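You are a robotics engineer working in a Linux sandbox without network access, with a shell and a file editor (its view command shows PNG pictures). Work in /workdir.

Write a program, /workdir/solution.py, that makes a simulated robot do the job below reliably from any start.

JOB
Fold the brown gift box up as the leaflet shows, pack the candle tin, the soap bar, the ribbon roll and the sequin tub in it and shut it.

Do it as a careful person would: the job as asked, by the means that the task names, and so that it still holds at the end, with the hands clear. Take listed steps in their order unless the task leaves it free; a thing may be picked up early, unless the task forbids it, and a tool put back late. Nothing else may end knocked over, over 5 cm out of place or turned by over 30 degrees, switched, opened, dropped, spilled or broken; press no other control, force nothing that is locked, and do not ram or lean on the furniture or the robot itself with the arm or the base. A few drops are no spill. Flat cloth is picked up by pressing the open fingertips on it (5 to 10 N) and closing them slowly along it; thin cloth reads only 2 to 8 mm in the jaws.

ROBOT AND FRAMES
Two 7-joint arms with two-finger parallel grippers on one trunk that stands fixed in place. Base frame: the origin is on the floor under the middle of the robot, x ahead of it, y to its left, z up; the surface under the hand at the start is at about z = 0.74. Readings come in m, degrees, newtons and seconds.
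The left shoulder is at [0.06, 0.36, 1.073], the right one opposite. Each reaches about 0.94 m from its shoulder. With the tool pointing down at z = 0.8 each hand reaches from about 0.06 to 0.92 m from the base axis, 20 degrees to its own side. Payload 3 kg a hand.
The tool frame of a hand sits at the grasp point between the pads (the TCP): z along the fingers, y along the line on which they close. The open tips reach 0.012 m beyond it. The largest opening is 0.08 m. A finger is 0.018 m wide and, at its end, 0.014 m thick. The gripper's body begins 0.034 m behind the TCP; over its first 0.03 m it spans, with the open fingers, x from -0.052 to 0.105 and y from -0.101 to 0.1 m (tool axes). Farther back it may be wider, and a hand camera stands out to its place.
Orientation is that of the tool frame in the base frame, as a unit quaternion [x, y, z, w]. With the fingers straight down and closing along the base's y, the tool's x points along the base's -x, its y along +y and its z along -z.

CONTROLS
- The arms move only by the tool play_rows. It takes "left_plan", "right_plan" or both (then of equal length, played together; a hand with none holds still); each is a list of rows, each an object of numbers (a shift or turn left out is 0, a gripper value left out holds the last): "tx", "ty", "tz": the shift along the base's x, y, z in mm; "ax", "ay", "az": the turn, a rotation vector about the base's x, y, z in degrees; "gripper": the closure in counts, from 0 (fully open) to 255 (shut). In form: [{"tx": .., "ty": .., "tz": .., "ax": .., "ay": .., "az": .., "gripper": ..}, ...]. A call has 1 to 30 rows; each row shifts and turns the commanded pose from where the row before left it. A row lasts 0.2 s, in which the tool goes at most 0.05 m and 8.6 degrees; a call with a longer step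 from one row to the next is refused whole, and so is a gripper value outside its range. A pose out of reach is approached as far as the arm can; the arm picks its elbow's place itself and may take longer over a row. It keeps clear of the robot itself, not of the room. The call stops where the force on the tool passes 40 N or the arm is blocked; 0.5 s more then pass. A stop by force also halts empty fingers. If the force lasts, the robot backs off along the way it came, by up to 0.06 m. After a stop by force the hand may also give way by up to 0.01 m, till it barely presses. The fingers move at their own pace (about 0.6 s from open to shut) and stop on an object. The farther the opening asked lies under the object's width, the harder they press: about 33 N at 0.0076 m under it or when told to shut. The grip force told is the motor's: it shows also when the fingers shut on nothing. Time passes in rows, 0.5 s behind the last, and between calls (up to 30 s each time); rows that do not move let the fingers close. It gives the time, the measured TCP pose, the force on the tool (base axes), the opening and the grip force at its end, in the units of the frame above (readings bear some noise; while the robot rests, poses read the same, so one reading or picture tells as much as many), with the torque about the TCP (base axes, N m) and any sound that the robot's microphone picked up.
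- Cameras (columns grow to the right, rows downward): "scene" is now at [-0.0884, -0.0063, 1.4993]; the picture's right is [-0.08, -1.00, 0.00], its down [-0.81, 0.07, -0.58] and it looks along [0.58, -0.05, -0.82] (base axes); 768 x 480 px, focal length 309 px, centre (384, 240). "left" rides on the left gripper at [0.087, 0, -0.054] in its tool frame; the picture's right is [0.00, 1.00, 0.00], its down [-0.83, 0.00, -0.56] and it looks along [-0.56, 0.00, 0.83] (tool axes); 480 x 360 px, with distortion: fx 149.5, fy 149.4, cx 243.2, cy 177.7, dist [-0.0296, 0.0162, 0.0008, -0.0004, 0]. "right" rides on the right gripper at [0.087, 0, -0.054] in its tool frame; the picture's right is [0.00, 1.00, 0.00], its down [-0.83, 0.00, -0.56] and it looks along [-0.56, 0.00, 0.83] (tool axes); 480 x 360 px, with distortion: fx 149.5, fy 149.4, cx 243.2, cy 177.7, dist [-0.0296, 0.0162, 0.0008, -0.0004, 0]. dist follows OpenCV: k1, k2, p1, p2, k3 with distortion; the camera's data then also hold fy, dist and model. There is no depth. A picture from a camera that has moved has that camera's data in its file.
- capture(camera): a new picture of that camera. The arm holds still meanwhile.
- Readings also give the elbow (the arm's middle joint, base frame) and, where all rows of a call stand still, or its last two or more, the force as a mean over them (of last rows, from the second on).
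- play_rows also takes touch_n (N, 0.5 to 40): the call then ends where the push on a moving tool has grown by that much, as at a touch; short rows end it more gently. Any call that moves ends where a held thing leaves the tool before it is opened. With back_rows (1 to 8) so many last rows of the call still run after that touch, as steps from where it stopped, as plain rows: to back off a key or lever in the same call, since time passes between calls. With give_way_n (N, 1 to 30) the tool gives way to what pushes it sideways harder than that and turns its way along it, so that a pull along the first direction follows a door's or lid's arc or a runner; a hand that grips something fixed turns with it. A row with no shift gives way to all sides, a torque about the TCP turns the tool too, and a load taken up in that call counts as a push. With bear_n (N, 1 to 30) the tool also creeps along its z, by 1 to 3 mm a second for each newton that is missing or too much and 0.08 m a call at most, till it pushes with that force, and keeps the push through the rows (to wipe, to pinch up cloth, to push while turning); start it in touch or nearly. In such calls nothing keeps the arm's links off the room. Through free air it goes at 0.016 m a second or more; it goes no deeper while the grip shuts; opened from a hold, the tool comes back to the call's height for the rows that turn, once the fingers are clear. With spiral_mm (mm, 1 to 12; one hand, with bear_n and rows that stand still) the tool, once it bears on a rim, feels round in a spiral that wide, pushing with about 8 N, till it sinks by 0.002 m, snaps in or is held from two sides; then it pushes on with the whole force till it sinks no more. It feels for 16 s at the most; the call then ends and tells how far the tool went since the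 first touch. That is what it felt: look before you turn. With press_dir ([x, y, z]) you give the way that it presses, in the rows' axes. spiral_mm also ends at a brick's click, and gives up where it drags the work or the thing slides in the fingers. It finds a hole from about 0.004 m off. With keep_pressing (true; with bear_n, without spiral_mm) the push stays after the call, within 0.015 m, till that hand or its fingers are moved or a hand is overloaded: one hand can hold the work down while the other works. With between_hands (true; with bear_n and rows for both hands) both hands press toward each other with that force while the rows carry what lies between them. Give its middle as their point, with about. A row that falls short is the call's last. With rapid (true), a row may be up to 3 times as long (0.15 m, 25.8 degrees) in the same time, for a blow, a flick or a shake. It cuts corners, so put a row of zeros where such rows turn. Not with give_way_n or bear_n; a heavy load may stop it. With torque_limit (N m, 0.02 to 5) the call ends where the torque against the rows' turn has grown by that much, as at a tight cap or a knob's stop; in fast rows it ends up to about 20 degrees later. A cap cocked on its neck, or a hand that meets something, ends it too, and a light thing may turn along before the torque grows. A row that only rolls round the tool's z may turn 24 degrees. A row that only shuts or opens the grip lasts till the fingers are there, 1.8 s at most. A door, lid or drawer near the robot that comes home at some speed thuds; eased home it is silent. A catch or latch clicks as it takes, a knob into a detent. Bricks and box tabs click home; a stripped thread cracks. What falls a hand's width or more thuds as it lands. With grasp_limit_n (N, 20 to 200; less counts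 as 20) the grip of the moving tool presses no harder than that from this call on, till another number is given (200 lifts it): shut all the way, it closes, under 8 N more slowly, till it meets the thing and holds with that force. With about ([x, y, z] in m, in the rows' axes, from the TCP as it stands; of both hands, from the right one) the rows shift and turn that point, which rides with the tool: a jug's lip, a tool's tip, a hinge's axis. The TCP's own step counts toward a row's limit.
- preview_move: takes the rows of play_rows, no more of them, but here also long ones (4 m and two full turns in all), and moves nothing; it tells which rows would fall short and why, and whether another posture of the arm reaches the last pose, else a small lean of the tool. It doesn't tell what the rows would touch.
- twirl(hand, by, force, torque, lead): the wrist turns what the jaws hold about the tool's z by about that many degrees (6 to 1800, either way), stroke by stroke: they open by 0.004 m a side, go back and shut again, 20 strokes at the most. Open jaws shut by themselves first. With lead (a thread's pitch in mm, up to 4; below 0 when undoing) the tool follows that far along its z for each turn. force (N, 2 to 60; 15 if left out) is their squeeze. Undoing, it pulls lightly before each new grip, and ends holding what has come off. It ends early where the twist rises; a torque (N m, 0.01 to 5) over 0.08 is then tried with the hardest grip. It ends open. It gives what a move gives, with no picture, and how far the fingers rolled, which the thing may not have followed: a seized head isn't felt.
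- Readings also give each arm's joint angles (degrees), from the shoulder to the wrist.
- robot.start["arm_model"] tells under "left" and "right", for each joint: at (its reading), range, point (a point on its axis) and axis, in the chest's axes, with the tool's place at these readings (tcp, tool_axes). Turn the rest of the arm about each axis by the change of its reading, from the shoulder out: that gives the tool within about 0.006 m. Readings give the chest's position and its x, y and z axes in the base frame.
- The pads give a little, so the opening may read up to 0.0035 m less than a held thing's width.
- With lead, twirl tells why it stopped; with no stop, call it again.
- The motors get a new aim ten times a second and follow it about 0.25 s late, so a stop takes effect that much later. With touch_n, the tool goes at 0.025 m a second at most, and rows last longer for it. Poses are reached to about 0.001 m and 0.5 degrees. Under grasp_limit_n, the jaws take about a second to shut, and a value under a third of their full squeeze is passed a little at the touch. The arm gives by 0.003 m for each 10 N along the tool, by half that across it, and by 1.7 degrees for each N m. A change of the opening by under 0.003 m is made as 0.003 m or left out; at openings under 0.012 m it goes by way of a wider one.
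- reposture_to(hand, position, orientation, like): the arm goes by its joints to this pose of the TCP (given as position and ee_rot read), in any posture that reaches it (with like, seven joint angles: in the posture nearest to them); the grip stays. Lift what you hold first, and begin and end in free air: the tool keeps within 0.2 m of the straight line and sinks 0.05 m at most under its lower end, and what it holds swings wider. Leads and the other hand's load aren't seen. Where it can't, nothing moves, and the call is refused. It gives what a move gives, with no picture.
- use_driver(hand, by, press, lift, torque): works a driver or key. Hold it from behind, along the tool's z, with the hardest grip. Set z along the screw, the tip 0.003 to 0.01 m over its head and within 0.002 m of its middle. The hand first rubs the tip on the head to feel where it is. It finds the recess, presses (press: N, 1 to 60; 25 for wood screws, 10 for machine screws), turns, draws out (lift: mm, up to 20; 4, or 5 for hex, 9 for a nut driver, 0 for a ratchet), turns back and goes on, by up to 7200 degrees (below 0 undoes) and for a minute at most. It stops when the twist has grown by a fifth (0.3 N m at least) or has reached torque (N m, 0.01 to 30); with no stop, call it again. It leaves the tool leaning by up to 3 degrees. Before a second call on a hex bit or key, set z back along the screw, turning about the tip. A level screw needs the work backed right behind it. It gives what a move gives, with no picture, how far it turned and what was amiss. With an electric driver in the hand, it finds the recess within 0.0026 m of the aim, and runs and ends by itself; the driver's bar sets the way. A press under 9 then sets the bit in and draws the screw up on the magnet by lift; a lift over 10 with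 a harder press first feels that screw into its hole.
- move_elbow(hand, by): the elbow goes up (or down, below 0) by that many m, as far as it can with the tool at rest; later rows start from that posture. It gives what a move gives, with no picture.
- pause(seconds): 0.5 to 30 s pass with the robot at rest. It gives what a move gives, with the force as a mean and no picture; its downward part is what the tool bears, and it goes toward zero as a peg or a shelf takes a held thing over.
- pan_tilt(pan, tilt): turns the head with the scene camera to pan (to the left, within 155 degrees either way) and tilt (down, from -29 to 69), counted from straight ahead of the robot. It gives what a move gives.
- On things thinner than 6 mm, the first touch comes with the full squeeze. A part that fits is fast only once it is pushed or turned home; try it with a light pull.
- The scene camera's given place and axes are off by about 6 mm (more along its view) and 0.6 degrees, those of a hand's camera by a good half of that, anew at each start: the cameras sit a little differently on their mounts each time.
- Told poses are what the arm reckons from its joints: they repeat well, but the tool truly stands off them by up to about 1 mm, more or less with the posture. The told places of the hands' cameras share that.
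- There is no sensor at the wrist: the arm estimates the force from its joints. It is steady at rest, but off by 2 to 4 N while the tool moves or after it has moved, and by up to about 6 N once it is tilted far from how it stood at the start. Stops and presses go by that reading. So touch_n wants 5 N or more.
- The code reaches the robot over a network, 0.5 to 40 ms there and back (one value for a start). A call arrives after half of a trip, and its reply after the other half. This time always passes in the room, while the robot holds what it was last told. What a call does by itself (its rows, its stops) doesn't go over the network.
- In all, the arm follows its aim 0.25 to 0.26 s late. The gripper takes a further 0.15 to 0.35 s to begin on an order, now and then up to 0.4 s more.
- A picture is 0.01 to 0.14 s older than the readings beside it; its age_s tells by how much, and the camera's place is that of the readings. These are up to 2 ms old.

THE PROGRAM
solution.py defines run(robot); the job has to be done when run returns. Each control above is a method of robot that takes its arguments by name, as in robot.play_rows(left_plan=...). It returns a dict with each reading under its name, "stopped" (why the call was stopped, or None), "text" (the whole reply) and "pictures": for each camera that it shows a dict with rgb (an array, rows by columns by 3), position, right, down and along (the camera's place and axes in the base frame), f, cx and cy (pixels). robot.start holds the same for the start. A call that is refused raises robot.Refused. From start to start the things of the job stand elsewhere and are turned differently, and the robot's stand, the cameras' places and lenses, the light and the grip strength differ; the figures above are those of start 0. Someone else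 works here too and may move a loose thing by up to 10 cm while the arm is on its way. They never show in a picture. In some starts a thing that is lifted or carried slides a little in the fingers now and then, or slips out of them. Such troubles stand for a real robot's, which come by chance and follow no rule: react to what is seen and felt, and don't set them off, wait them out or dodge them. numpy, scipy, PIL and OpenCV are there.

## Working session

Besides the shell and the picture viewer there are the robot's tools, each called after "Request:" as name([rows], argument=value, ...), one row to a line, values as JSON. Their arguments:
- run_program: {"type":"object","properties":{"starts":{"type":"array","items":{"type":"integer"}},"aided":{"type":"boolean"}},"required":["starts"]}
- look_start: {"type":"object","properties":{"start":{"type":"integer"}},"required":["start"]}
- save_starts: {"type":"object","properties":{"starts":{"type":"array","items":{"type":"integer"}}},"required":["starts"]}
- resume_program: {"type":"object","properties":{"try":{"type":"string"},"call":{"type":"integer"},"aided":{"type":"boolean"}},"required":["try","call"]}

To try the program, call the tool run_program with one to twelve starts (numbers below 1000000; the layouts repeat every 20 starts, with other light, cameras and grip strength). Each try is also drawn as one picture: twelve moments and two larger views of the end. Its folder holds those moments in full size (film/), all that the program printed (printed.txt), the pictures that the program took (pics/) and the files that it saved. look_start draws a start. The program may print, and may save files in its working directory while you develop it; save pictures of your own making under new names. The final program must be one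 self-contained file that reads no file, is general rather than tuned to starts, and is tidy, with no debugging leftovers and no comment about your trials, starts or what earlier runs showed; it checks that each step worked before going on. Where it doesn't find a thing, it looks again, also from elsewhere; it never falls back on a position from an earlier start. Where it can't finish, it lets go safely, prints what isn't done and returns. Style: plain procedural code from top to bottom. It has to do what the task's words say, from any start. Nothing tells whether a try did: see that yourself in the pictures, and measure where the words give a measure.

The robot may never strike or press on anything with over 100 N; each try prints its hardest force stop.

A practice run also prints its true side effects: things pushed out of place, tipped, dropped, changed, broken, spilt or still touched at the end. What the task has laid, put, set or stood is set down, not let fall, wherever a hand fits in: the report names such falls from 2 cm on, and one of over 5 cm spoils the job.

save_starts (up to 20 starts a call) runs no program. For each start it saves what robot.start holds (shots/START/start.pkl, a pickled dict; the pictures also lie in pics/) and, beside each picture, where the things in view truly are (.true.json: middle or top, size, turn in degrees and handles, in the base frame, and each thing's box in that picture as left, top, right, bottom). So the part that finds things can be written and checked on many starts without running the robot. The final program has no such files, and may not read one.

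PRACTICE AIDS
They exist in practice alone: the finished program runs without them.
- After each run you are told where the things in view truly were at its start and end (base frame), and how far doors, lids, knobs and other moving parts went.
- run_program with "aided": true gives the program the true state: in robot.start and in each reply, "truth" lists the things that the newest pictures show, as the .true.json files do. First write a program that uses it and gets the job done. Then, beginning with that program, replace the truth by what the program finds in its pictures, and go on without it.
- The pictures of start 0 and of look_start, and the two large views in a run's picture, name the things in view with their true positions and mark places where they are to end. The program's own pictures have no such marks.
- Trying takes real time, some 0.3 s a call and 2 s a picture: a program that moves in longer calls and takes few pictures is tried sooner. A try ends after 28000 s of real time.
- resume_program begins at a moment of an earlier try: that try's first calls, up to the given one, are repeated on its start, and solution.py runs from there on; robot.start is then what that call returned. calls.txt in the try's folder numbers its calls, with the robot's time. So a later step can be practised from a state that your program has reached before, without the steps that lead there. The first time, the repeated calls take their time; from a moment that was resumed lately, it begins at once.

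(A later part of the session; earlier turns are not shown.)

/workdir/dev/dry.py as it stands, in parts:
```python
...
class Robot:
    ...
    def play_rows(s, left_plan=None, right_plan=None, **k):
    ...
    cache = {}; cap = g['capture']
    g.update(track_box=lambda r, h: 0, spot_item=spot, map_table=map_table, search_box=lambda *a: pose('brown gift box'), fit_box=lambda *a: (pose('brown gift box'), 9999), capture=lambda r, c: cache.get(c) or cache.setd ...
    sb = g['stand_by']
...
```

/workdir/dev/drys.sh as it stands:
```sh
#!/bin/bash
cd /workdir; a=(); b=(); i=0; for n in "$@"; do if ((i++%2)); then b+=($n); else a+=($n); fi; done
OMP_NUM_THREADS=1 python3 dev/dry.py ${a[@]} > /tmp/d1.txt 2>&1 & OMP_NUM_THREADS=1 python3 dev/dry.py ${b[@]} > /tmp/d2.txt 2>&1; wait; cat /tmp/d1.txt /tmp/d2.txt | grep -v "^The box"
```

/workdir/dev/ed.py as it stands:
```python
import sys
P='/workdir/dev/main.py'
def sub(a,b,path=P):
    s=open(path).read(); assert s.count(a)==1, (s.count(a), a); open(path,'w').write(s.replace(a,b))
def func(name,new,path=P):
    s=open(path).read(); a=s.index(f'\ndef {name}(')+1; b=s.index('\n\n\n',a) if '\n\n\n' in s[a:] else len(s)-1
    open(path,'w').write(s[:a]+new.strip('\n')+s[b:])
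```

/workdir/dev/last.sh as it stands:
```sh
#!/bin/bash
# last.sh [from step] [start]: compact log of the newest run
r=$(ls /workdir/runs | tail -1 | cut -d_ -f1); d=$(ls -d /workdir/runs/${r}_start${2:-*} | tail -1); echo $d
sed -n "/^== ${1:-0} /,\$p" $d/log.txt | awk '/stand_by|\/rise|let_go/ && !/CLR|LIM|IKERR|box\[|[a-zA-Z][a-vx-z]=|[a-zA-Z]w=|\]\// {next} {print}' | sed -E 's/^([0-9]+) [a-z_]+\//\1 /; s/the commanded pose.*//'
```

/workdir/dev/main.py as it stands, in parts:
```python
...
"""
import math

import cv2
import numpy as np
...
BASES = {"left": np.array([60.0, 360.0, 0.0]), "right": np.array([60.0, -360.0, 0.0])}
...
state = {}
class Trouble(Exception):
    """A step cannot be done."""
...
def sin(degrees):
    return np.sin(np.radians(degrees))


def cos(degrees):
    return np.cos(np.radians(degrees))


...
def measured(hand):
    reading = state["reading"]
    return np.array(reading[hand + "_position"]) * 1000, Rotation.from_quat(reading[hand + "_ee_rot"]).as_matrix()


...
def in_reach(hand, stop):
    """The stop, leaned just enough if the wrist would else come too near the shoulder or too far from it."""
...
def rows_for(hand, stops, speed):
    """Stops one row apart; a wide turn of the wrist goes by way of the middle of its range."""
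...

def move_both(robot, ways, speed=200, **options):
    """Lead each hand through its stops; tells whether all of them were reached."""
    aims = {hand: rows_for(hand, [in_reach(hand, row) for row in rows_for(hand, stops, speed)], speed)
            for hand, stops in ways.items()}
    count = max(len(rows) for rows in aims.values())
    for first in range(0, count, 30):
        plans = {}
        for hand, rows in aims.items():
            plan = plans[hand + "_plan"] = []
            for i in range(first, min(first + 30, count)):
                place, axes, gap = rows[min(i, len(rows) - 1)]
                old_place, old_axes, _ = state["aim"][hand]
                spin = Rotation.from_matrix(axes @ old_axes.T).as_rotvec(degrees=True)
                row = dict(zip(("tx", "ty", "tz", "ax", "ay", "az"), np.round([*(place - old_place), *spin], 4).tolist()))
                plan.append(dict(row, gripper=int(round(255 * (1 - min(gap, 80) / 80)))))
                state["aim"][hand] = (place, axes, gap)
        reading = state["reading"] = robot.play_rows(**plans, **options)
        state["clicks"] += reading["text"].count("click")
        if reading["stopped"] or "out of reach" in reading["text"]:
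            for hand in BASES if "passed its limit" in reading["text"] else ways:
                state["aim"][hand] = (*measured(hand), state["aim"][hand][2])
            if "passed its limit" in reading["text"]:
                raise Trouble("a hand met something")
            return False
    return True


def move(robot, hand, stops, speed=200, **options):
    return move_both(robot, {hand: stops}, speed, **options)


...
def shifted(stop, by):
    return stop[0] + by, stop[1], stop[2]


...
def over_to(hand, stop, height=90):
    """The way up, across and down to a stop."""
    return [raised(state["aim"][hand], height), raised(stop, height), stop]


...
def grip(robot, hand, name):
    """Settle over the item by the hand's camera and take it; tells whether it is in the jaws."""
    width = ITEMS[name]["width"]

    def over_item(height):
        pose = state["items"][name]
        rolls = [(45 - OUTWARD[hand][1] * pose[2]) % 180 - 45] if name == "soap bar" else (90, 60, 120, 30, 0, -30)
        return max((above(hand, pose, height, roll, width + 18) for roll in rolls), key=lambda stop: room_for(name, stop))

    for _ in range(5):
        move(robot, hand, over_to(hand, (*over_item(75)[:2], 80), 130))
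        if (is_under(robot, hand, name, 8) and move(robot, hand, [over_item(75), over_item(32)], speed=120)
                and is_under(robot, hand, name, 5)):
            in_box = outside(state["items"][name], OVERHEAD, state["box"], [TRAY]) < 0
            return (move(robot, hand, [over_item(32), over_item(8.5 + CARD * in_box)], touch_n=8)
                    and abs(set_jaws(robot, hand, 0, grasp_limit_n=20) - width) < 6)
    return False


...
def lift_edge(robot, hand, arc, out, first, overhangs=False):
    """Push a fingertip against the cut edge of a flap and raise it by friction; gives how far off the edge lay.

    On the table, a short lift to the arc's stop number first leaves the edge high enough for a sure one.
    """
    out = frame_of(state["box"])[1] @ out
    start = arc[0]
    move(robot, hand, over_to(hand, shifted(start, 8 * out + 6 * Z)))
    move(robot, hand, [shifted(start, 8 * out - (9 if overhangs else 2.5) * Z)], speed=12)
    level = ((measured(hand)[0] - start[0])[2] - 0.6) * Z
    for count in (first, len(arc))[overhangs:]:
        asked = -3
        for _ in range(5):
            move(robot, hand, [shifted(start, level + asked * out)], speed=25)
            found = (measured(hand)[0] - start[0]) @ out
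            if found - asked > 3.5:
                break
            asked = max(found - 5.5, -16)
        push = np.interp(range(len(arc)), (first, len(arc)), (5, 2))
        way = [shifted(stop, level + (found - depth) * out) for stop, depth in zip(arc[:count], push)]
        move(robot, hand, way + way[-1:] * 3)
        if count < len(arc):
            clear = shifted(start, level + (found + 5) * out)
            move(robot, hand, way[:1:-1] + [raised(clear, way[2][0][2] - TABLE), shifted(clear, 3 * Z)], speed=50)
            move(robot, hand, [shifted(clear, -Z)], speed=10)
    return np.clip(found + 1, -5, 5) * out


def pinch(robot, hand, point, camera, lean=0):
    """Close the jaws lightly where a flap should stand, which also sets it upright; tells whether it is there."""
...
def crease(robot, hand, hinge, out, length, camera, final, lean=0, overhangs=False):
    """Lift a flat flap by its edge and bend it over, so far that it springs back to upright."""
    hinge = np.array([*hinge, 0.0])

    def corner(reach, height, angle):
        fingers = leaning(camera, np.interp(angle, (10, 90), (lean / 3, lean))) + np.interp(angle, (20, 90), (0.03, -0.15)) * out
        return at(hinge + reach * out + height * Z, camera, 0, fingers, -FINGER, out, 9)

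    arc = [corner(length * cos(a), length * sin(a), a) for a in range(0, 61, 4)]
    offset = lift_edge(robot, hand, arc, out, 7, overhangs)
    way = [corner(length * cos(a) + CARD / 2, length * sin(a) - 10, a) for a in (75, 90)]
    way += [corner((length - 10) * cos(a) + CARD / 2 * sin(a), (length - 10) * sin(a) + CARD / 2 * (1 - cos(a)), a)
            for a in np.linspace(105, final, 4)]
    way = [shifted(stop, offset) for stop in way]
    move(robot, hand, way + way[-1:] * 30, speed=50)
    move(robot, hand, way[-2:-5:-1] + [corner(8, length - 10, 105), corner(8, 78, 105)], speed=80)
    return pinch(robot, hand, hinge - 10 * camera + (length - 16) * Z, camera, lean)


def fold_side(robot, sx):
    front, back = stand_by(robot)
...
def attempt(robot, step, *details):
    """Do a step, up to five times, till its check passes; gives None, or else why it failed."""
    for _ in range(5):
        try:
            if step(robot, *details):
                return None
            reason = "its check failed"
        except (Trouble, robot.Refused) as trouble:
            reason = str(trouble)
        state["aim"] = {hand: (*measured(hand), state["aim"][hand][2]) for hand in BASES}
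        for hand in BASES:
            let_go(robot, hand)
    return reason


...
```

Request:
run_program(starts=[13,10], aided=true)

```text
start 13: the program ran to its end; ended at 331 s after 212 calls; force stops 2, the hardest at 50 N; side effects: none; picture: runs/068_start13/film.png
truly, at the start (base frame, m): brown gift box middle [0.539, -0.04, 0.741], turned -16.0 degrees; candle tin middle [0.602, -0.44, 0.753], turned -171.0 degrees; brown gift box inside top [0.54, -0.039, 0.743], turned -16.0 degrees; soap bar middle [0.711, -0.321, 0.752], turned -165.0 degrees; ribbon roll middle [0.621, 0.365, 0.75], turned -38.0 degrees; sequin tub middle [0.488, 0.364, 0.752], turned -28.0 degrees; brown gift box right front ear middle [0.626, -0.187, 0.741], turned to -0.0 degrees (shut 90.0, open 0.0); brown gift box lid middle [0.602, 0.182, 0.741], turned to 0.0 degrees (shut 90.0, open 0.0); brown gift box inner wall middle [0.491, -0.211, 0.741], turned to -0.0 degrees (shut 90.0, open 0.0); brown gift box wall top middle [0.499, -0.183, 0.741], turned to -0.0 degrees (shut 90.0, open 0.0); brown gift box front wall middle [0.507, -0.154, 0.741], turned to -0.0 degrees (shut 90.0, open 0.0); brown gift box back wall middle [0.571, 0.074, 0.741], turned to -0.0 degrees (shut 90.0, open 0.0); brown gift box left lid wing middle [0.494, 0.216, 0.741], turned to 0.0 degrees (shut 90.0, open 0.0); brown gift box left back ear middle [0.452, 0.106, 0.741], turned to 0.0 degrees (shut 90.0, open 0.0); brown gift box right lid wing middle [0.711, 0.155, 0.741], turned to 0.0 degrees (shut 90.0, open 0.0); brown gift box right side middle [0.658, -0.074, 0.741], turned to 0.0 degrees (shut 90.0, open 0.0)
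truly, at the end (base frame, m): brown gift box middle [0.501, -0.028, 0.742], turned 0.0 degrees; brown gift box inside top [0.501, -0.026, 0.743], turned 0.0 degrees; soap bar middle [0.71, -0.391, 0.752], turned -90.0 degrees; ribbon roll middle [0.62, 0.486, 0.75], turned -38.0 degrees; sequin tub middle [0.485, 0.484, 0.752], turned -28.0 degrees; brown gift box left front ear middle [0.388, -0.14, 0.768], turned to -33.7 degrees (shut 90.0, open 0.0); brown gift box back wall middle [0.501, 0.091, 0.741], turned to -0.0 degrees (shut 90.0, open 0.0); brown gift box right back ear middle [0.613, 0.085, 0.768], turned to -32.4 degrees (shut 90.0, open 0.0); brown gift box right side middle [0.598, -0.028, 0.768], turned to 88.7 degrees (shut 90.0, open 0.0); brown gift box left side middle [0.405, -0.028, 0.768], turned to 91.0 degrees (shut 90.0, open 0.0); brown gift box left back ear middle [0.388, 0.085, 0.768], turned to -33.7 degrees (shut 90.0, open 0.0); brown gift box lid middle [0.501, 0.204, 0.741], turned to 0.0 degrees (shut 90.0, open 0.0); brown gift box front wall middle [0.5, -0.146, 0.742], turned to 0.0 degrees (shut 90.0, open 0.0); brown gift box right lid wing middle [0.614, 0.207, 0.742], turned to 0.1 degrees (shut 90.0, open 0.0); brown gift box right front ear middle [0.613, -0.141, 0.768], turned to -32.4 degrees (shut 90.0, open 0.0); brown gift box wall top middle [0.5, -0.176, 0.742], turned to -0.0 degrees (shut 90.0, open 0.0)
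truly, parts that move: brown gift box right front ear turns from 90 (shut) to 0 (open) degrees: -0 at the start, -65.3 to 0.1 on the way, -32.4 at the end; brown gift box lid turns from 90 (shut) to 0 (open) degrees: 0 at the start, 0 to 0 on the way, 0 at the end; brown gift box inner wall turns from 90 (shut) to 0 (open) degrees: -0 at the start, -0 to -0 on the way, -0 at the end; brown gift box wall top turns from 90 (shut) to 0 (open) degrees: -0 at the start, -0 to -0 on the way, -0 at the end; brown gift box front wall turns from 90 (shut) to 0 (open) degrees: -0 at the start, -0 to -0 on the way, 0 at the end; brown gift box back wall turns from 90 (shut) to 0 (open) degrees: -0 at the start, -0 to -0 on the way, -0 at the end; brown gift box left lid wing turns from 90 (shut) to 0 (open) degrees: 0 at the start, 0 to 0 on the way, 0 at the end; brown gift box left back ear turns from 90 (shut) to 0 (open) degrees: 0 at the start, -65.2 to 0.1 on the way, -33.7 at the end

start 10: the program ran to its end; ended at 880 s after 499 calls; force stops 0; side effects: none; picture: runs/068_start10/film.png
truly, at the start (base frame, m): brown gift box middle [0.498, -0.01, 0.741], turned -150.0 degrees; candle tin middle [0.531, -0.422, 0.753], turned -120.0 degrees; brown gift box inside top [0.499, -0.011, 0.743], turned -150.0 degrees; soap bar middle [0.773, -0.256, 0.752], turned -167.0 degrees; ribbon roll middle [0.511, 0.392, 0.75], turned 64.0 degrees; sequin tub middle [0.388, 0.271, 0.752], turned 15.0 degrees; brown gift box inner wall middle [0.41, 0.144, 0.741], turned to -0.0 degrees (shut 90.0, open 0.0); brown gift box left front ear middle [0.547, 0.153, 0.741], turned to -0.0 degrees (shut 90.0, open 0.0); brown gift box wall top middle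 [0.425, 0.119, 0.741], turned to -0.0 degrees (shut 90.0, open 0.0); brown gift box front wall middle [0.44, 0.093, 0.741], turned to -0.0 degrees (shut 90.0, open 0.0); brown gift box right lid wing middle [0.517, -0.269, 0.741], turned to 0.0 degrees (shut 90.0, open 0.0); brown gift box lid middle [0.613, -0.21, 0.741], turned to 0.0 degrees (shut 90.0, open 0.0); brown gift box left side middle [0.605, 0.051, 0.741], turned to 0.0 degrees (shut 90.0, open 0.0); brown gift box right front ear middle [0.333, 0.031, 0.741], turned to -0.0 degrees (shut 90.0, open 0.0); brown gift box lid flap middle [0.667, -0.305, 0.741], turned to 0.0 degrees (shut 90.0, open 0.0); brown gift box back wall middle [0.557, -0.112, 0.741], turned to -0.0 degrees (shut 90.0, open 0.0)
truly, at the end (base frame, m): brown gift box wall top middle [0.454, 0.111, 0.795], turned to 90.4 degrees (shut 90.0, open 0.0); brown gift box front wall middle [0.454, 0.114, 0.768], turned to 89.5 degrees (shut 90.0, open 0.0); brown gift box inner wall middle [0.453, 0.107, 0.768], turned to 88.8 degrees (shut 90.0, open 0.0); brown gift box lid flap middle [0.453, 0.102, 0.77], turned to 86.6 degrees (shut 90.0, open 0.0); brown gift box lid middle [0.453, 0.015, 0.793], turned to 93.2 degrees (shut 90.0, open 0.0); brown gift box right lid wing middle [0.361, 0.019, 0.772], turned to 89.8 degrees (shut 90.0, open 0.0); brown gift box left side middle [0.549, 0.021, 0.768], turned to 90.4 degrees (shut 90.0, open 0.0); brown gift box right side middle [0.357, 0.023, 0.768], turned to 90.5 degrees (shut 90.0, open 0.0); brown gift box back wall middle [0.452, -0.071, 0.768], turned to 87.7 degrees (shut 90.0, open 0.0); gift box leaflet middle [0.845, 0.13, 0.873], turned -86.0 degrees
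truly, parts that move: brown gift box inner wall turns from 90 (shut) to 0 (open) degrees: -0 at the start, -0 to 110.7 on the way, 88.8 at the end; brown gift box left front ear turns from 90 (shut) to 0 (open) degrees: -0 at the start, -68.6 to 156.8 on the way, 89.6 at the end; brown gift box wall top turns from 90 (shut) to 0 (open) degrees: -0 at the start, -0 to 97.2 on the way, 90.4 at the end; brown gift box front wall turns from 90 (shut) to 0 (open) degrees: -0 at the start, -0 to 90.5 on the way, 89.5 at the end; brown gift box right lid wing turns from 90 (shut) to 0 (open) degrees: 0 at the start, 0 to 156.2 on the way, 89.8 at the end; brown gift box lid turns from 90 (shut) to 0 (open) degrees: 0 at the start, -1.1 to 93.2 on the way, 93.2 at the end; brown gift box left side turns from 90 (shut) to 0 (open) degrees: 0 at the start, 0 to 157.9 on the way, 90.4 at the end; brown gift box right front ear turns from 90 (shut) to 0 (open) degrees: -0 at the start, -70.1 to 158 on the way, 89.6 at the end
The box is folded, packed and shut.
```

```bash
cd /workdir; dev/last.sh 7 13 | cut -c1-230 | tail -60; echo; dev/last.sh 0 10 | grep -E "^==|track|CLR|LIM|!!|share" | cut -c1-200
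```

```text
/workdir/runs/068_start13
== 7 fold_side -1
167 rise t=260 l [-27.6 71.8 120.3] F[-0.5 0.4 -0.3] w=80.1 r [96.5 -70.5 119.9] F[1.4 0.2 -0.2] w=39.5 CLR 14 8.25 8.25
  track moved 4.4 pose [499.2 -27.2 -0.2] err [0.3 -0.7 0.1] Rfe=-32
175 hold t=273 l [24.9 69.5 23.1] F[-0.7 -0.4 2.9] w=80.1
176 hold t=274 l [25.0 69.8 14.8] F[1.2 -0.7 17.5] w=79.8
  track moved 0.2 pose [499.2 -27.0 -0.2] err [0.3 -0.4 0.0] Rbe=-32 Rfe=-32
178 lift_edge t=278 r [-170.6 -70.9 19.1] F[0.5 0.5 1.1] w=0.0
179 lift_edge t=280 r [-170.6 -70.1 4.2] F[0.7 -0.4 0.1] w=0.0
180 lift_edge t=281 r [-161.5 -70.7 3.5] F[-4.6 -1.0 0.4] w=0.0
181 lift_edge t=282 r [-158.4 -71.3 3.5] F[-9.3 -2.3 3.0] w=0.0 box[2.5 1.5 0.8]
182 lift_edge t=282 r [-156.4 -71.6 3.4] F[-12.7 -5.1 4.3] w=0.0 (hold F[5.3 2.2 15.7])
183 lift_edge t=283 r [-155.1 -72.1 3.3] F[-13.4 -5.7 4.6] w=0.0 box[4.9 1.9 1.4]
184 lift_edge t=287 r [-127.8 -71.7 48.1] F[-3.0 -1.3 -3.1] w=0.0 Ls=60 box[7.1 2.7 2.2]
185 crease t=294 r [-62.7 -70.4 29.4] F[-1.7 0.2 8.1] w=0.0 Lbe=-63 Lfe=-63 Ls=156 CLR 11 8.18 8.19
186 crease t=296 r [-62.7 -70.4 29.2] F[-1.4 0.1 7.5] w=0.0 Lbe=-65 Lfe=-65 CLR 9 8.18 8.19
187 crease t=299 r [-119.5 -71.0 89.4] F[0.4 -0.3 -0.3] w=0.0 Lbe=-34 Lfe=-34 Ls=91 CLR 17 8.18 8.19
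188 pinch t=301 r [-95.7 -69.8 49.9] F[-0.2 1.2 0.1] w=56.2
189 set_jaws t=305 r [-94.9 -69.8 50.3] F[0.1 0.6 2.1] w=2.1 (hold F[-1.0 1.3 1.4]) Ls=89 box[1.7 -0.9 0.2]
  !! ['stopped in row 1 (left hand): the force on the tool passed its limit at 40 N (the readings are from after the stop); 
== TROUBLE a hand met something
191 rise t=306 l [26.4 71.5 129.9] F[1.6 0.0 0.4] w=80.1 CLR 23 8.10 8.19
193 rise t=309 r [-95.0 -70.3 129.2] F[-0.5 1.0 0.8] w=42.4 CLR 23 8.10 8.19
== 7 fold_side -1
194 rise t=309 l [26.4 71.0 129.6] F[0.1 -0.4 1.0] w=80.1 r [-94.6 -70.4 129.2] F[-0.1 0.9 1.0] w=42.4 CLR 24 8.10 8.19
  track moved 1.9 pose [500.7 -27.4 -0.0] err [0.1 0.2 0.0] Lfe=-34 Rfe=-32
202 hold t=323 l [25.4 70.2 22.3] F[-0.9 -0.1 2.6] w=80.1
203 hold t=324 l [25.0 70.5 14.8] F[-2.4 0.6 20.2] w=79.8
  track moved 0.8 pose [500.7 -28.1 0.0] err [-0.1 -0.5 0.0] Lbe=-34 Lfe=-34 Rbe=-32
205 lift_edge t=327 r [-171.9 -68.9 23.6] F[0.9 0.2 1.4] w=8.8 (hold F[-1.1 -0.1 2.2]) Ls=92
  !! ['stopped in row 9 (right hand): the force on the tool passed its limit at 50 N (the readings are from after the stop); 
== TROUBLE a hand met something
== end {'Lfe': -33.7, 'bw': -0.0, 'Rbe': -32.4, 'Rs': 88.7, 'Ls': 91.0, 'Lbe': -33.7, 'lid': 0.0, 'fw': 0.0, 'Rw': 0.1, 'Rfe': -32.4, 'top': -0.0}

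== 0 survey
== 1 put_aside candle tin
== 2 put_aside soap bar
  !! ["stopped in row 1 (right hand): the force on the tool changed by as much as was asked; 
== 3 put_aside ribbon roll
== 4 put_aside sequin tub
38 grip t=59 l [43.9 -300.1 87.1] F[-1.6 0.6 0.5] w=79.9 LIM 7 l4
40 grip t=60 l [45.5 -299.7 44.7] F[-0.2 -1.5 2.3] w=62.1 LIM 7 l4
  !! ["stopped in row 1 (left hand): the force on the tool changed by as much as was asked; 
== 5 slide_box
  track moved 0.4 pose [499.1 -11.5 209.9] err [0.5 -1.6 0.2]
  track moved 99.8 pose [453.9 5.1 186.9] err [-0.1 -1.1 0.1]
  track moved 17.3 pose [450.6 10.9 182.1] err [0.5 -1.3 0.1]
  track moved 4.2 pose [450.1 12.4 180.9] err [0.6 -1.0 0.1]
== 6 fold_side 1
  track moved 0.3 pose [449.9 12.3 180.9] err [0.4 -1.1 0.0]
  track moved 0.4 pose [449.7 12.3 180.8] err [0.1 -1.1 -0.1]
122 crease t=190 l [66.2 -69.4 29.4] F[-1.6 0.5 11.6] w=0.3 Lbe=-68 Lfe=-68 Ls=158 CLR 8 8.25 8.18
123 crease t=192 l [66.2 -69.4 29.4] F[-1.6 0.5 11.5] w=0.3 CLR 9 8.25 8.18
124 crease t=194 l [119.7 -71.1 89.7] F[-0.0 0.3 0.7] w=0.0 Lbe=-36 Lfe=-36 Ls=92 CLR 17 8.25 8.18
127 set_jaws t=201 l [95.0 -69.1 50.7] F[-0.1 0.5 -0.5] w=39.7 CLR 24 8.25 8.18
== 7 fold_side -1
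129 rise t=203 l [96.2 -69.7 120.0] F[-0.5 0.1 0.5] w=39.7 r [-27.3 71.7 118.8] F[0.0 4.0 1.4] w=79.7 CLR 11 8.25 8.25
  track moved 3.5 pose [448.0 12.7 181.6] err [1.3 -0.7 0.1] Lfe=-36 Ls=87
  track moved 0.5 pose [448.0 13.2 181.6] err [1.1 -0.2 0.1] Lbe=-36 Lfe=-36 Ls=87
146 crease t=236 l [-66.3 -70.1 28.6] F[-4.6 1.7 9.6] w=0.0 Rbe=-69 Rfe=-69 Rs=158 CLR 13 8.19 8.18
147 crease t=239 l [-66.2 -70.1 28.6] F[-4.4 1.7 9.5] w=0.0 CLR 12 8.19 8.18
148 crease t=241 l [-119.6 -71.7 89.8] F[0.3 0.3 -0.5] w=0.0 Rbe=-38 Rfe=-38 Rs=92 CLR 19 8.19 8.18
151 set_jaws t=248 l [-96.3 -70.5 49.7] F[-0.1 0.8 2.1] w=39.7 CLR 25 8.19 8.18
== 8 fold_front_ears
153 rise t=250 l [-96.1 -70.0 120.3] F[0.6 0.3 0.7] w=39.7 r [22.4 72.8 120.3] F[0.4 4.1 -0.5] w=79.7 CLR 24 8.19 8.10
  track moved 3.3 pose [449.5 12.6 180.9] err [0.8 -0.8 0.1] Lfe=-36 Rfe=-38
  track moved 0.8 pose [450.1 13.0 181.0] err [1.3 -0.4 0.1] Lbe=-36 Rbe=-38 Rfe=-38
== 9 roll_front_wall
  track moved 1.1 pose [449.5 12.6 180.8] err [0.7 -0.6 -0.1] Lfe=88
  track moved 0.8 pose [449.6 13.3 180.8] err [1.0 -0.0 0.1] Lfe=88 Rbe=-38
  !! ['stopped in row 10 (left hand): the held thing left the tool; 
  !! ['heard: click, click']
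== 10 fold_back_ears
  track moved 2.4 pose [451.1 15.0 180.7] err [1.0 -0.8 0.2]
  track moved 0.8 pose [450.6 14.5 180.8] err [0.3 -1.3 0.1]
== 11 fold_near_wing
  track moved 1.4 pose [450.3 15.8 180.8] err [0.5 -0.7 -0.0]
  track moved 1.5 pose [451.3 15.4 180.6] err [1.4 -0.9 0.0]
== 12 fold_far_wing
  track moved 3.5 pose [453.5 14.3 180.1] err [0.7 -0.8 0.2]
  track moved 1.0 pose [452.9 13.8 180.2] err [0.2 -1.4 0.2]
306 lift_edge t=555 r [159.0 280.5 20.1] F[-1.4 3.6 1.1] w=0.0 CLR 6 6.4 5.7
307 lift_edge t=557 r [158.5 280.4 14.0] F[-1.2 3.5 6.0] w=0.0 CLR 7 6.4 5.7
308 lift_edge t=558 r [148.9 281.0 14.0] F[4.5 4.0 1.9] w=0.0 CLR -0 6.4 5.7
309 lift_edge t=559 r [146.4 282.2 14.3] F[8.5 3.4 -0.1] w=0.0 CLR 7 6.4 5.7
310 lift_edge t=560 r [145.0 282.6 14.7] F[9.9 6.2 0.0] w=0.0 CLR 6 6.4 5.7
311 lift_edge t=562 r [139.2 284.0 32.4] F[9.8 6.6 -1.1] w=0.0 (hold F[-7.6 -3.8 19.8]) Lw=24 CLR 7 6.4 5.7
312 lift_edge t=564 r [149.6 280.5 16.3] F[-0.1 2.6 2.2] w=0.0 Lw=7 CLR 7 6.4 5.7
313 lift_edge t=565 r [149.9 280.3 13.8] F[-1.3 2.4 5.0] w=0.0 CLR 10 6.4 5.7
314 lift_edge t=566 r [148.1 281.0 13.8] F[1.1 4.0 2.0] w=0.0 CLR 9 6.4 5.7
315 lift_edge t=567 r [143.5 281.1 13.9] F[3.9 3.1 1.3] w=0.0 box[0.5 1.6 -1.4] CLR 9 6.4 5.7
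316 lift_edge t=567 r [141.5 281.2 14.3] F[10.0 2.7 2.0] w=0.0 CLR 7 6.4 5.7
317 lift_edge t=568 r [140.3 282.0 14.7] F[11.7 5.0 2.1] w=0.0 CLR 7 6.4 5.7
318 lift_edge t=572 r [116.6 282.7 50.8] F[1.1 3.7 -1.5] w=0.0 Lw=68 CLR 8 6.4 5.7
319 crease t=579 r [70.5 283.8 28.3] F[0.2 4.7 7.1] w=0.0 Lw=155 CLR 11 8.18 8.25
320 crease t=581 r [70.5 283.8 28.2] F[0.3 4.7 6.9] w=0.0 CLR 11 8.18 8.25
321 crease t=584 r [116.0 284.7 89.7] F[-1.3 1.7 1.3] w=0.0 Lw=91 CLR 15 8.18 8.25
322 pinch t=585 r [91.1 282.7 39.8] F[-1.2 2.2 -0.5] w=55.9 CLR 16 8.18 8.25
323 set_jaws t=588 r [89.8 282.1 40.1] F[-4.9 0.4 3.2] w=3.0 (hold F[-3.0 0.2 16.9]) Lw=88 CLR 16 8.18 8.25
324 set_jaws t=590 r [90.4 281.9 39.6] F[-1.5 3.1 2.3] w=40.0 CLR 13 8.18 8.25
325 rise t=591 r [91.2 282.9 89.6] F[1.6 1.9 -1.2] w=40.0 CLR 23 8.18 8.25
== 13 fold_flap
326 rise t=592 l [-1.6 137.0 120.6] F[-1.0 -0.2 0.5] w=79.9 r [92.0 282.7 119.2] F[-0.9 4.1 -0.4] w=40.0 CLR 14 8.10 8.25
  track moved 4.6 pose [455.0 14.8 179.2] err [0.3 -1.4 0.2]
  track moved 0.6 pose [454.9 15.3 179.2] err [0.2 -0.3 0.2]
347 crease t=633 r [64.9 306.2 37.9] F[-0.3 7.8 2.1] w=0.0 flap=136 CLR 8 8.25 8.10
348 crease t=635 r [64.9 306.2 37.9] F[-0.3 7.7 2.0] w=0.0 CLR 10 8.25 8.10
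349 crease t=637 r [64.0 340.7 88.0] F[1.0 0.7 -0.6] w=0.0 flap=79 CLR 15 8.25 8.10
350 pinch t=639 r [65.1 316.9 42.0] F[0.9 3.1 -1.1] w=56.2 CLR 7 8.25 8.10
351 set_jaws t=642 r [65.0 316.8 41.7] F[1.3 0.7 0.8] w=2.7 flap=89 CLR 8 8.25 8.10
352 set_jaws t=643 r [64.6 317.6 41.9] F[1.3 2.2 0.4] w=39.7 flap=79 CLR 8 8.25 8.10
353 rise t=645 r [66.0 317.2 89.8] F[0.3 1.7 0.2] w=39.7 CLR 24 8.25 8.10
== 14 raise_back_wall
354 rise t=646 l [-2.5 137.6 119.5] F[0.2 -0.2 1.0] w=79.9 r [66.1 317.4 119.8] F[0.4 4.3 1.2] w=39.7 CLR 3 8.25 8.10
  track moved 3.1 pose [453.8 17.4 179.5] err [0.6 -1.1 0.2] flap=79
  track moved 1.3 pose [454.5 17.8 179.3] err [1.4 -0.7 0.0] flap=79
  card share 0.88
== 15 pack candle tin
  track moved 1.0 pose [454.3 17.3 179.5] err [0.9 -0.9 0.4] flap=79
  !! ["stopped in row 1 (right hand): the force on the tool changed by as much as was asked; 
== 16 pack soap bar
  track moved 0.6 pose [454.3 16.9 179.6] err [0.9 -1.3 0.5] flap=79
  !! ["stopped in row 1 (right hand): the force on the tool changed by as much as was asked; 
== 17 pack ribbon roll
  track moved 1.2 pose [454.3 17.5 179.3] err [0.9 -0.8 0.1] flap=79
== 18 pack sequin tub
  track moved 1.0 pose [453.8 17.5 179.5] err [0.5 -0.7 0.4] flap=79
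450 grip t=801 l [-53.1 -366.4 87.5] F[0.5 0.2 0.4] w=79.7 LIM 8 l4
  !! ["stopped in row 1 (left hand): the force on the tool changed by as much as was asked; 
== 19 shut_lid
  track moved 0.5 pose [454.0 17.7 179.4] err [0.6 -0.2 0.2] flap=79
  track moved 1.7 pose [454.2 18.7 179.8] err [0.7 0.6 0.5] flap=79
  track moved 2.7 pose [453.3 21.0 179.7] err [0.6 -1.1 0.4] flap=87 lid=93
  card share 0.00
  card share 0.00
== end {'top': 90.4, 'fw': 89.5, 'in': 88.8, 'flap': 86.6, 'Lfe': 89.6, 'Rfe': 89.6, 'lid': 93.2, 'Lw': 90.0, 'Rw': 89.8, 'Ls': 90.4, 'Rs': 90.5, 'bw': 87.7}
```

```bash
cd /workdir; grep -B1 "passed its limit" runs/*/log.txt | cut -c1-330 | grep -v "^--" | sed 's/(the readings are from after the stop)//' | tail -50; sed -n 185,192p runs/068_start13/calls.txt | cut -c1-600
```

```text
runs/034_start8/log.txt-lay 70 t=353.1 l [  4.2 -31.4 170.2] F[-1.4  2.7  7.6] w=49.9 Ls=89 Lw=89 Rbe=90 Rs=89 Rw=89 bw=76 flap=-19 fw=90 in=90 lid=36 top=90 | box [  -0.1 -102.     1. ] -2 0
runs/034_start8/log.txt:  !! ['stopped in row 6 (left hand): the force on the tool passed its limit at 53 N ; the commanded pose is now the measured one']
runs/034_start8/log.txt-lay 74 t=354.7 l [  5.6 -34.5 154.9] F[-0.7  4.2  6.7] w=49.9 Ls=89 Lw=89 Rbe=91 Rs=89 Rw=89 bw=44 flap=-19 fw=90 in=90 lid=70 top=90 | box [   2.  -128.9    2. ] -2 0
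runs/034_start8/log.txt:  !! ['stopped in row 5 (left hand): the force on the tool passed its limit at 49 N ; the commanded pose is now the measured one']
runs/034_start8/log.txt-lay 78 t=356.1 l [  6.5 -39.7 145.2] F[-1.1  1.4  4.1] w=49.9 Ls=89 Lw=89 Rbe=93 Rs=89 Rw=89 bw=29 flap=-17 fw=90 in=90 lid=81 top=90 | box [   1.8 -149.     2. ] -2 0
runs/034_start8/log.txt:  !! ['stopped in row 4 (left hand): the force on the tool passed its limit at 47 N ; the commanded pose is now the measured one']
runs/034_start8/log.txt-lay 82 t=357.5 l [  8.8 -41.9 142. ] F[-0.2  3.2  3.1] w=49.9 Ls=89 Lw=89 Rbe=92 Rs=89 Rw=89 bw=24 flap=-17 fw=90 in=90 lid=85 top=90 | box [   4.1 -155.9    2. ] -2 0
runs/034_start8/log.txt:  !! ['stopped in row 4 (left hand): the force on the tool passed its limit at 51 N ; the commanded pose is now the measured one']
runs/034_start8/log.txt-lay 86 t=358.8 l [  9.9 -43.6 140.6] F[-1.1  1.2  5. ] w=49.9 Ls=89 Lw=89 Rbe=92 Rs=89 Rw=89 bw=22 flap=-17 fw=90 in=90 lid=86 top=90 | box [   4.3 -159.9    2. ] -2 0
runs/034_start8/log.txt:  !! ['stopped in row 4 (left hand): the force on the tool passed its limit at 48 N ; the commanded pose is now the measured one']
runs/034_start8/log.txt-lay 90 t=360.0 l [ 11.7 -44.8 139.7] F[-0.4  1.2  3.5] w=49.9 Ls=89 Lw=89 Rbe=91 Rs=89 Rw=89 bw=20 flap=-17 fw=90 in=90 lid=87 top=90 | box [   5.4 -162.8    2. ] -2 0
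runs/034_start8/log.txt:  !! ['stopped in row 4 (left hand): the force on the tool passed its limit at 56 N ; the commanded pose is now the measured one']
runs/034_start8/log.txt-lay 92 t=361.2 l [ 13.3 -46.3 138.6] F[-1.6  3.2  4.6] w=49.9 Ls=89 Lw=89 Rbe=91 Rs=89 Rw=89 bw=18 flap=-18 fw=90 in=90 lid=88 top=90 | box [   5.6 -166.8    1. ] -3 0
runs/034_start8/log.txt:  !! ['stopped in row 2 (left hand): the force on the tool passed its limit at 56 N ; the commanded pose is now the measured one']
runs/034_start8/log.txt-dwell t=362.1 l [ 14.6 -48.4 137.1] F[-2.5  2.8  5.9] w=49.9 Ls=89 Lw=89 Rbe=92 Rs=89 Rw=89 bw=17 flap=-17 fw=90 in=90 lid=89 top=90 | box [   6.7 -169.8    1. ] -2 0
runs/034_start8/log.txt:  !! ['stopped in row 4 (left hand): the force on the tool passed its limit at 53 N ; the commanded pose is now the measured one']
runs/034_start8/log.txt-up 88 t=363.4 l [ 16.1 -49.1 136. ] F[-0.6  0.2  3.2] w=49.9 Ls=89 Lw=89 Rbe=91 Rs=89 Rw=89 bw=15 flap=-17 fw=90 in=90 lid=90 top=90 | box [   7.8 -173.7    2. ] -2 0
runs/034_start8/log.txt:  !! ['stopped in row 5 (left hand): the force on the tool passed its limit at 51 N ; the commanded pose is now the measured one']
runs/034_start8/log.txt-up 85 t=364.8 l [ 16.2 -50.1 134. ] F[-0.9  1.7  1.6] w=49.9 Ls=89 Lw=89 Rbe=91 Rs=89 Rw=89 bw=12 flap=-17 fw=90 in=90 lid=92 top=90 | box [   8.  -176.7    2. ] -2 0
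runs/034_start8/log.txt:  !! ['stopped in row 5 (left hand): the force on the tool passed its limit at 49 N ; the commanded pose is now the measured one']
runs/039_start8/log.txt-edge -112.0 -123.3 t=296.9 l [ 52.4 253.   31.4] F[-1.6 29.9  1.7] w=0.0 Lbe=87 Ls=89 Lw=89 Rbe=91 Rs=89 Rw=89 in=90 | box [-0.3 -3.6  1. ] -2 0 CLR -0 8.22 8.18
runs/039_start8/log.txt:  !! ['stopped in row 2 (left hand): the force on the tool passed its limit at 47 N  (hand on the other arm); the commanded pose is now the measured one']
runs/043_start8/log.txt-153 fold_front_ears/push_ear t=222 r [64.0 -114.4 51.3] F[-0.1 -0.3 -0.6] w=0.0 Rfe=46 Rs=84 fw=-2 box[-15.8 19.3 -2.0]
runs/043_start8/log.txt:  !! ['stopped in row 14 (right hand): the force on the tool passed its limit at 46 N ; the commanded pose is now the measured one']
runs/044_start8/log.txt-135 fold_front_ears/push_ear t=212 r [65.0 -114.0 39.1] F[0.7 -0.4 0.3] w=0.0 Rfe=25 Rs=85 box[-26.8 31.3 -5.9]
runs/044_start8/log.txt:  !! ['stopped in row 14 (right hand): the force on the tool passed its limit at 46 N ; the commanded pose is now the measured one']
runs/046_start8/log.txt-182 roll_front_wall/lift_edge t=317 r [24.4 -222.9 66.1] F[-1.1 -3.2 0.6] w=43.8 fw=0 in=-1 top=1
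runs/046_start8/log.txt:  !! ['stopped in row 2 (left hand): the force on the tool passed its limit at 40 N ; the commanded pose is now the measured one']
runs/047_start8/log.txt-193 roll_front_wall t=335 r [25.8 -77.9 68.2] F[1.2 -0.7 3.9] w=40.0 (hold F[-1.2 3.8 3.8]) Lfe=97 Rfe=97 in=42 top=49
runs/047_start8/log.txt:  !! ['stopped in row 3 (right hand): the force on the tool passed its limit at 42 N ; the commanded pose is now the measured one']
runs/048_start8/log.txt-195 roll_front_wall t=338 r [27.3 -81.7 65.6] F[2.1 -2.6 6.8] w=34.6 (hold F[-3.1 -1.4 5.2]) Lfe=143 Rfe=144 top=55 box[2.7 1.9 0.5]
runs/048_start8/log.txt:  !! ['stopped in row 2 (right hand): the force on the tool passed its limit at 53 N ; the commanded pose is now the measured one']
runs/049_start8/log.txt-195 roll_front_wall t=338 r [26.5 -85.8 72.6] F[1.7 -2.5 2.5] w=37.1 (hold F[1.3 1.8 2.9]) Lfe=93 Rfe=95 fw=80 box[1.6 3.1 0.5]
runs/049_start8/log.txt:  !! ['stopped in row 4 (right hand): the force on the tool passed its limit at 44 N ; the commanded pose is now the measured one']
runs/051_start8/log.txt-199 roll_front_wall t=344 r [25.6 -86.2 72.5] F[1.6 -3.4 4.8] w=39.7 (hold F[-0.8 1.5 4.4]) Rs=84 fw=77 top=75 box[1.6 5.0 0.5]
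runs/051_start8/log.txt:  !! ['stopped in row 3 (right hand): the force on the tool passed its limit at 51 N ; the commanded pose is now the measured one']
runs/052_start8/log.txt-199 roll_front_wall t=345 r [26.8 -85.3 72.6] F[-1.0 -3.4 4.9] w=39.7 (hold F[0.1 1.2 2.8]) fw=77 top=75 box[2.3 5.0 0.7]
runs/052_start8/log.txt:  !! ['stopped in row 3 (right hand): the force on the tool passed its limit at 50 N ; the commanded pose is now the measured one']
runs/053_start8/log.txt-205 roll_front_wall t=355 r [24.6 -82.6 32.0] F[0.2 -0.7 2.4] w=21.8 (hold F[-1.0 1.6 0.6]) in=64
runs/053_start8/log.txt:  !! ['stopped in row 3 (left hand): the force on the tool passed its limit at 40 N ; the commanded pose is now the measured one']
runs/055_start8/log.txt-200 roll_front_wall t=348 r [34.4 -89.8 67.6] F[0.1 -1.8 -1.2] w=36.5 (hold F[-1.5 1.3 3.6]) fw=43 in=8 top=107 box[2.4 8.3 1.1]
runs/055_start8/log.txt:  !! ['stopped in row 2 (right hand): the force on the tool passed its limit at 46 N ; the commanded pose is now the measured one']
runs/056_start8/log.txt-200 roll_front_wall t=349 r [35.0 -90.5 66.1] F[-0.9 0.9 0.1] w=36.8 (hold F[-2.4 4.5 8.5]) Ls=91 fw=40 in=8 top=109 box[3.1 8.6 1.4]
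runs/056_start8/log.txt:  !! ['stopped in row 2 (right hand): the force on the tool passed its limit at 47 N ; the commanded pose is now the measured one']
runs/060_start8/log.txt-179 roll_front_wall t=384 r [31.5 -90.0 23.1] F[-0.2 -1.8 -0.9] w=9.3 (hold F[-3.5 2.3 -0.5])
runs/060_start8/log.txt:  !! ['stopped in row 3 (left hand): the force on the tool passed its limit at 40 N ; the commanded pose is now the measured one']
runs/068_start13/log.txt-189 pinch/set_jaws t=305 r [-94.9 -69.8 50.3] F[0.1 0.6 2.1] w=2.1 (hold F[-1.0 1.3 1.4]) Ls=89 box[1.7 -0.9 0.2]
runs/068_start13/log.txt:  !! ['stopped in row 1 (left hand): the force on the tool passed its limit at 40 N ; the commanded pose is now the measured one']
runs/068_start13/log.txt-205 crease/lift_edge t=327 r [-171.9 -68.9 23.6] F[0.9 0.2 1.4] w=8.8 (hold F[-1.1 -0.1 2.2]) Ls=92
runs/068_start13/log.txt:  !! ['stopped in row 9 (right hand): the force on the tool passed its limit at 50 N ; the commanded pose is now the measured one']
185 293.7 s play_rows
186 296.4 s play_rows
187 299.3 s play_rows
188 300.8 s play_rows
189 304.6 s play_rows
190 305.4 s play_rows
191 306.4 s play_rows
192 307.6 s play_rows
```

```bash
cd /workdir; for r in 046 053 060; do echo "## $r"; grep -E "hold t=" runs/${r}_start8/log.txt | tail -2 | cut -c1-150;  grep -B5 "passed its limit at 40" runs/${r}_start8/log.txt | cut -c1-190; done; grep -A1 "^189" runs/068_start13/log.txt
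```

```text
## 046
174 hold_box/hold t=304 l [-45.4 104.6 23.1] F[-1.5 1.1 0.1] w=80.0
175 hold_box/hold t=305 l [-45.4 104.7 14.6] F[-0.2 -0.8 22.3] w=80.0
178 roll_front_wall/lift_edge t=311 r [24.8 -246.6 13.6] F[-2.5 -3.5 7.0] w=43.8
179 roll_front_wall/lift_edge t=312 r [24.9 -238.2 14.0] F[0.6 -9.7 0.5] w=42.6
180 roll_front_wall/lift_edge t=313 r [25.0 -237.1 14.2] F[2.6 -13.6 0.7] w=42.2
181 roll_front_wall/lift_edge t=316 r [25.3 -220.2 67.3] F[0.8 -8.0 1.3] w=42.9 fw=15 in=14 top=16
182 roll_front_wall/lift_edge t=317 r [24.4 -222.9 66.1] F[-1.1 -3.2 0.6] w=43.8 fw=0 in=-1 top=1
  !! ['stopped in row 2 (left hand): the force on the tool passed its limit at 40 N (the readings are from after the stop); the commanded pose is now the measured one']
## 053
177 hold_box/hold t=311 l [-46.6 104.9 22.8] F[-0.6 0.9 -1.7] w=80.0
178 hold_box/hold t=312 l [-46.5 105.4 14.6] F[1.0 2.4 23.0] w=80.0
201 roll_front_wall t=350 r [25.6 -81.8 48.8] F[1.1 -0.4 3.5] w=35.5 fw=88 in=27 top=95
202 roll_front_wall t=352 r [24.8 -79.5 42.7] F[-1.0 0.7 3.3] w=33.0 in=37 top=97
203 roll_front_wall t=353 r [24.8 -79.6 37.5] F[1.8 2.5 4.1] w=30.4 in=48
204 roll_front_wall t=354 r [25.4 -81.6 33.3] F[2.5 2.4 3.4] w=24.0 in=61
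205 roll_front_wall t=355 r [24.6 -82.6 32.0] F[0.2 -0.7 2.4] w=21.8 (hold F[-1.0 1.6 0.6]) in=64
  !! ['stopped in row 3 (left hand): the force on the tool passed its limit at 40 N (the readings are from after the stop); the commanded pose is now the measured one']
## 060
    13 {'fw': 89.7, 'in': 103.6, 'top': 75.7}
178 roll_front_wall t=383 r [31.8 -91.1 23.1] F[-2.6 2.2 12.3] w=13.4 in=98 top=82
  !! ['heard: click, click']
    press {'fw': 89.6, 'in': 98.5, 'top': 81.8}
179 roll_front_wall t=384 r [31.5 -90.0 23.1] F[-0.2 -1.8 -0.9] w=9.3 (hold F[-3.5 2.3 -0.5])
  !! ['stopped in row 3 (left hand): the force on the tool passed its limit at 40 N (the readings are from after the stop); the commanded pose is now the measured one']
189 pinch/set_jaws t=305 r [-94.9 -69.8 50.3] F[0.1 0.6 2.1] w=2.1 (hold F[-1.0 1.3 1.4]) Ls=89 box[1.7 -0.9 0.2]
  !! ['stopped in row 1 (left hand): the force on the tool passed its limit at 40 N (the readings are from after the stop); the commanded pose is now the measured one']
```

```bash
cd /workdir; dev/py - <<'E'
from ed import *
sub("import math\n", "import math\nimport re\n")
func('move_both', '''def aim_as_measured(hands):
    for hand in hands:
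        state["aim"][hand] = (*measured(hand), state["aim"][hand][2])


def plan_for(hand, rows):
    """The steps from the hand's aim through the rows, which become its aim."""
    plan = []
    for place, axes, gap in rows:
        old_place, old_axes, _ = state["aim"][hand]
        spin = Rotation.from_matrix(axes @ old_axes.T).as_rotvec(degrees=True)
        step = dict(zip(("tx", "ty", "tz", "ax", "ay", "az"), np.round([*(place - old_place), *spin], 4).tolist()))
        plan.append(dict(step, gripper=int(round(255 * (1 - min(gap, 80) / 80)))))
        state["aim"][hand] = (place, axes, gap)
    return plan


def move_both(robot, ways, speed=200, **options):
    """Lead each hand through its stops; tells whether all of them were reached.

    A hand that holds the box gives way at a jolt. It presses again, once, and the other one goes on.
    """
    aims = {hand: rows_for(hand, [in_reach(hand, row) for row in rows_for(hand, stops, speed)], speed)
            for hand, stops in ways.items()}
    count = max(len(rows) for rows in aims.values())
    aims = {hand: rows + rows[-1:] * (count - len(rows)) for hand, rows in aims.items()}
    done, jolted = 0, False
    while done < count:
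        plans = {hand + "_plan": plan_for(hand, rows[done:done + 30]) for hand, rows in aims.items()}
        reading = state["reading"] = robot.play_rows(**plans, **options)
        state["clicks"] += reading["text"].count("click")
        overload = re.search(r"row (\\d+) \\((\\w+) hand\\): the force on the tool passed its limit", reading["text"])
        if overload:
            hand = overload[2]
            pressing = state["aim"][hand]
            aim_as_measured(BASES)
            if hand in ways or jolted or "other arm" in reading["text"]:
                raise Trouble("a hand met something")
            move(robot, hand, [pressing], speed=25)
            done, jolted = done + int(overload[1]) - 1, True
        elif reading["stopped"] or "out of reach" in reading["text"]:
            aim_as_measured(ways)
            return False
        else:
            done += 30
    return True
''')
sub('''        state["aim"] = {hand: (*measured(hand), state["aim"][hand][2]) for hand in BASES}
''','''        aim_as_measured(BASES)
''')
sub('''    for _ in range(5):
        try:
            if step(robot''','''    for state["tries"] in range(5):
        try:
            if step(robot''')
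sub('''    for count in (first, len(arc))[overhangs:]:
        asked = -3
''','''    depth = 3.3 if overhangs else 5
    for count in (first, len(arc))[overhangs:]:
        asked = -3
''')
sub('''            if found - asked > 3.5:
                break
            asked = max(found - 5.5, -16)
        push = np.interp(range(len(arc)), (first, len(arc)), (5, 2))
        way = [shifted(stop, level + (found - depth) * out) for stop, depth in zip(arc[:count], push)]''','''            if found - asked > 0.7 * depth:
                break
            asked = max(found - 1.1 * depth, -16)
        pushes = np.interp(range(len(arc)), (first, len(arc)), (depth, 2))
        way = [shifted(stop, level + (found - push) * out) for stop, push in zip(arc[:count], pushes)]''')
sub('''    arc = [corner(length * cos(a), length * sin(a), a) for a in range(0, 61, 4)]
    offset = lift_edge(robot, hand, arc, out, 7, overhangs)
''','''    def stands():
        return pinch(robot, hand, hinge - 10 * camera + (length - 16) * Z, camera, lean)

    offset = 0
    if state["tries"] and stands():
        move(robot, hand, over_to(hand, corner(36, length - 12, 75)))
    else:
        offset = lift_edge(robot, hand, [corner(length * cos(a), length * sin(a), a) for a in range(0, 61, 4)], out, 7, overhangs)
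''')
sub('''    return pinch(robot, hand, hinge - 10 * camera + (length - 16) * Z, camera, lean)


def fold_side''','''    return stands()


def fold_side''')
sub('''    for state["tries"] in range(5):
        try:''','''    for tries in range(5):
        state["tries"] = tries
        try:''')
sub("lid_is_shut=lambda *a: True", "card_share=lambda *a: 0.9", '/workdir/dev/dry.py')
E
dev/drys.sh 0 7 3 | grep -v "LIM [3-8] .4"
```

```text
#### start 0 edge 238 t 646 calls 399
   6 fold_side 1 | CLR 11 8.18 8.25 | 69 fold_side/crease
   7 fold_side -1 | CLR 9 8.18 8.19 | 92 fold_side/crease
   7 fold_side -1 | LIM 0 r1 | 95 stands/pinch
   7 fold_side -1 | IKERR 178 | 95 stands/pinch
   8 fold_front_ears | CLR 22 8.10 8.19 | 99 stand_by/rise
   12 fold_far_wing | CLR -5 5.7 6.4 | 241 crease/lift_edge
   13 fold_flap | CLR 15 5.8 6.4 | 263 hold_box/hold
   14 raise_back_wall | CLR -16 5.7 6.4 | 288 stand_by/rise
   19 shut_lid | LIM 0 l6 | 391 shut_lid
   19 shut_lid | IKERR 76 | 397 stand_by/stand_by
#### start 3 edge 300 t 644 calls 399
   6 fold_side 1 | CLR 11 8.18 8.25 | 69 fold_side/crease
   7 fold_side -1 | CLR 9 8.18 8.19 | 92 fold_side/crease
   8 fold_front_ears | CLR 22 8.10 8.19 | 99 stand_by/rise
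   12 fold_far_wing | CLR 5 5.7 6.4 | 241 crease/lift_edge
   13 fold_flap | CLR 15 8.25 8.18 | 257 stand_by/rise
   14 raise_back_wall | CLR 3 8.10 8.25 | 288 stand_by/rise
#### start 7 edge 538 t 641 calls 398
   6 fold_side 1 | CLR 11 8.18 8.25 | 68 fold_side/crease
   7 fold_side -1 | CLR 8 8.18 8.19 | 91 fold_side/crease
   8 fold_front_ears | CLR 22 8.10 8.19 | 98 stand_by/rise
   12 fold_far_wing | CLR 13 8.25 8.25 | 240 crease/lift_edge
   13 fold_flap | CLR 14 8.25 8.18 | 256 stand_by/rise
   14 raise_back_wall | CLR 3 8.10 8.25 | 287 stand_by/rise
```

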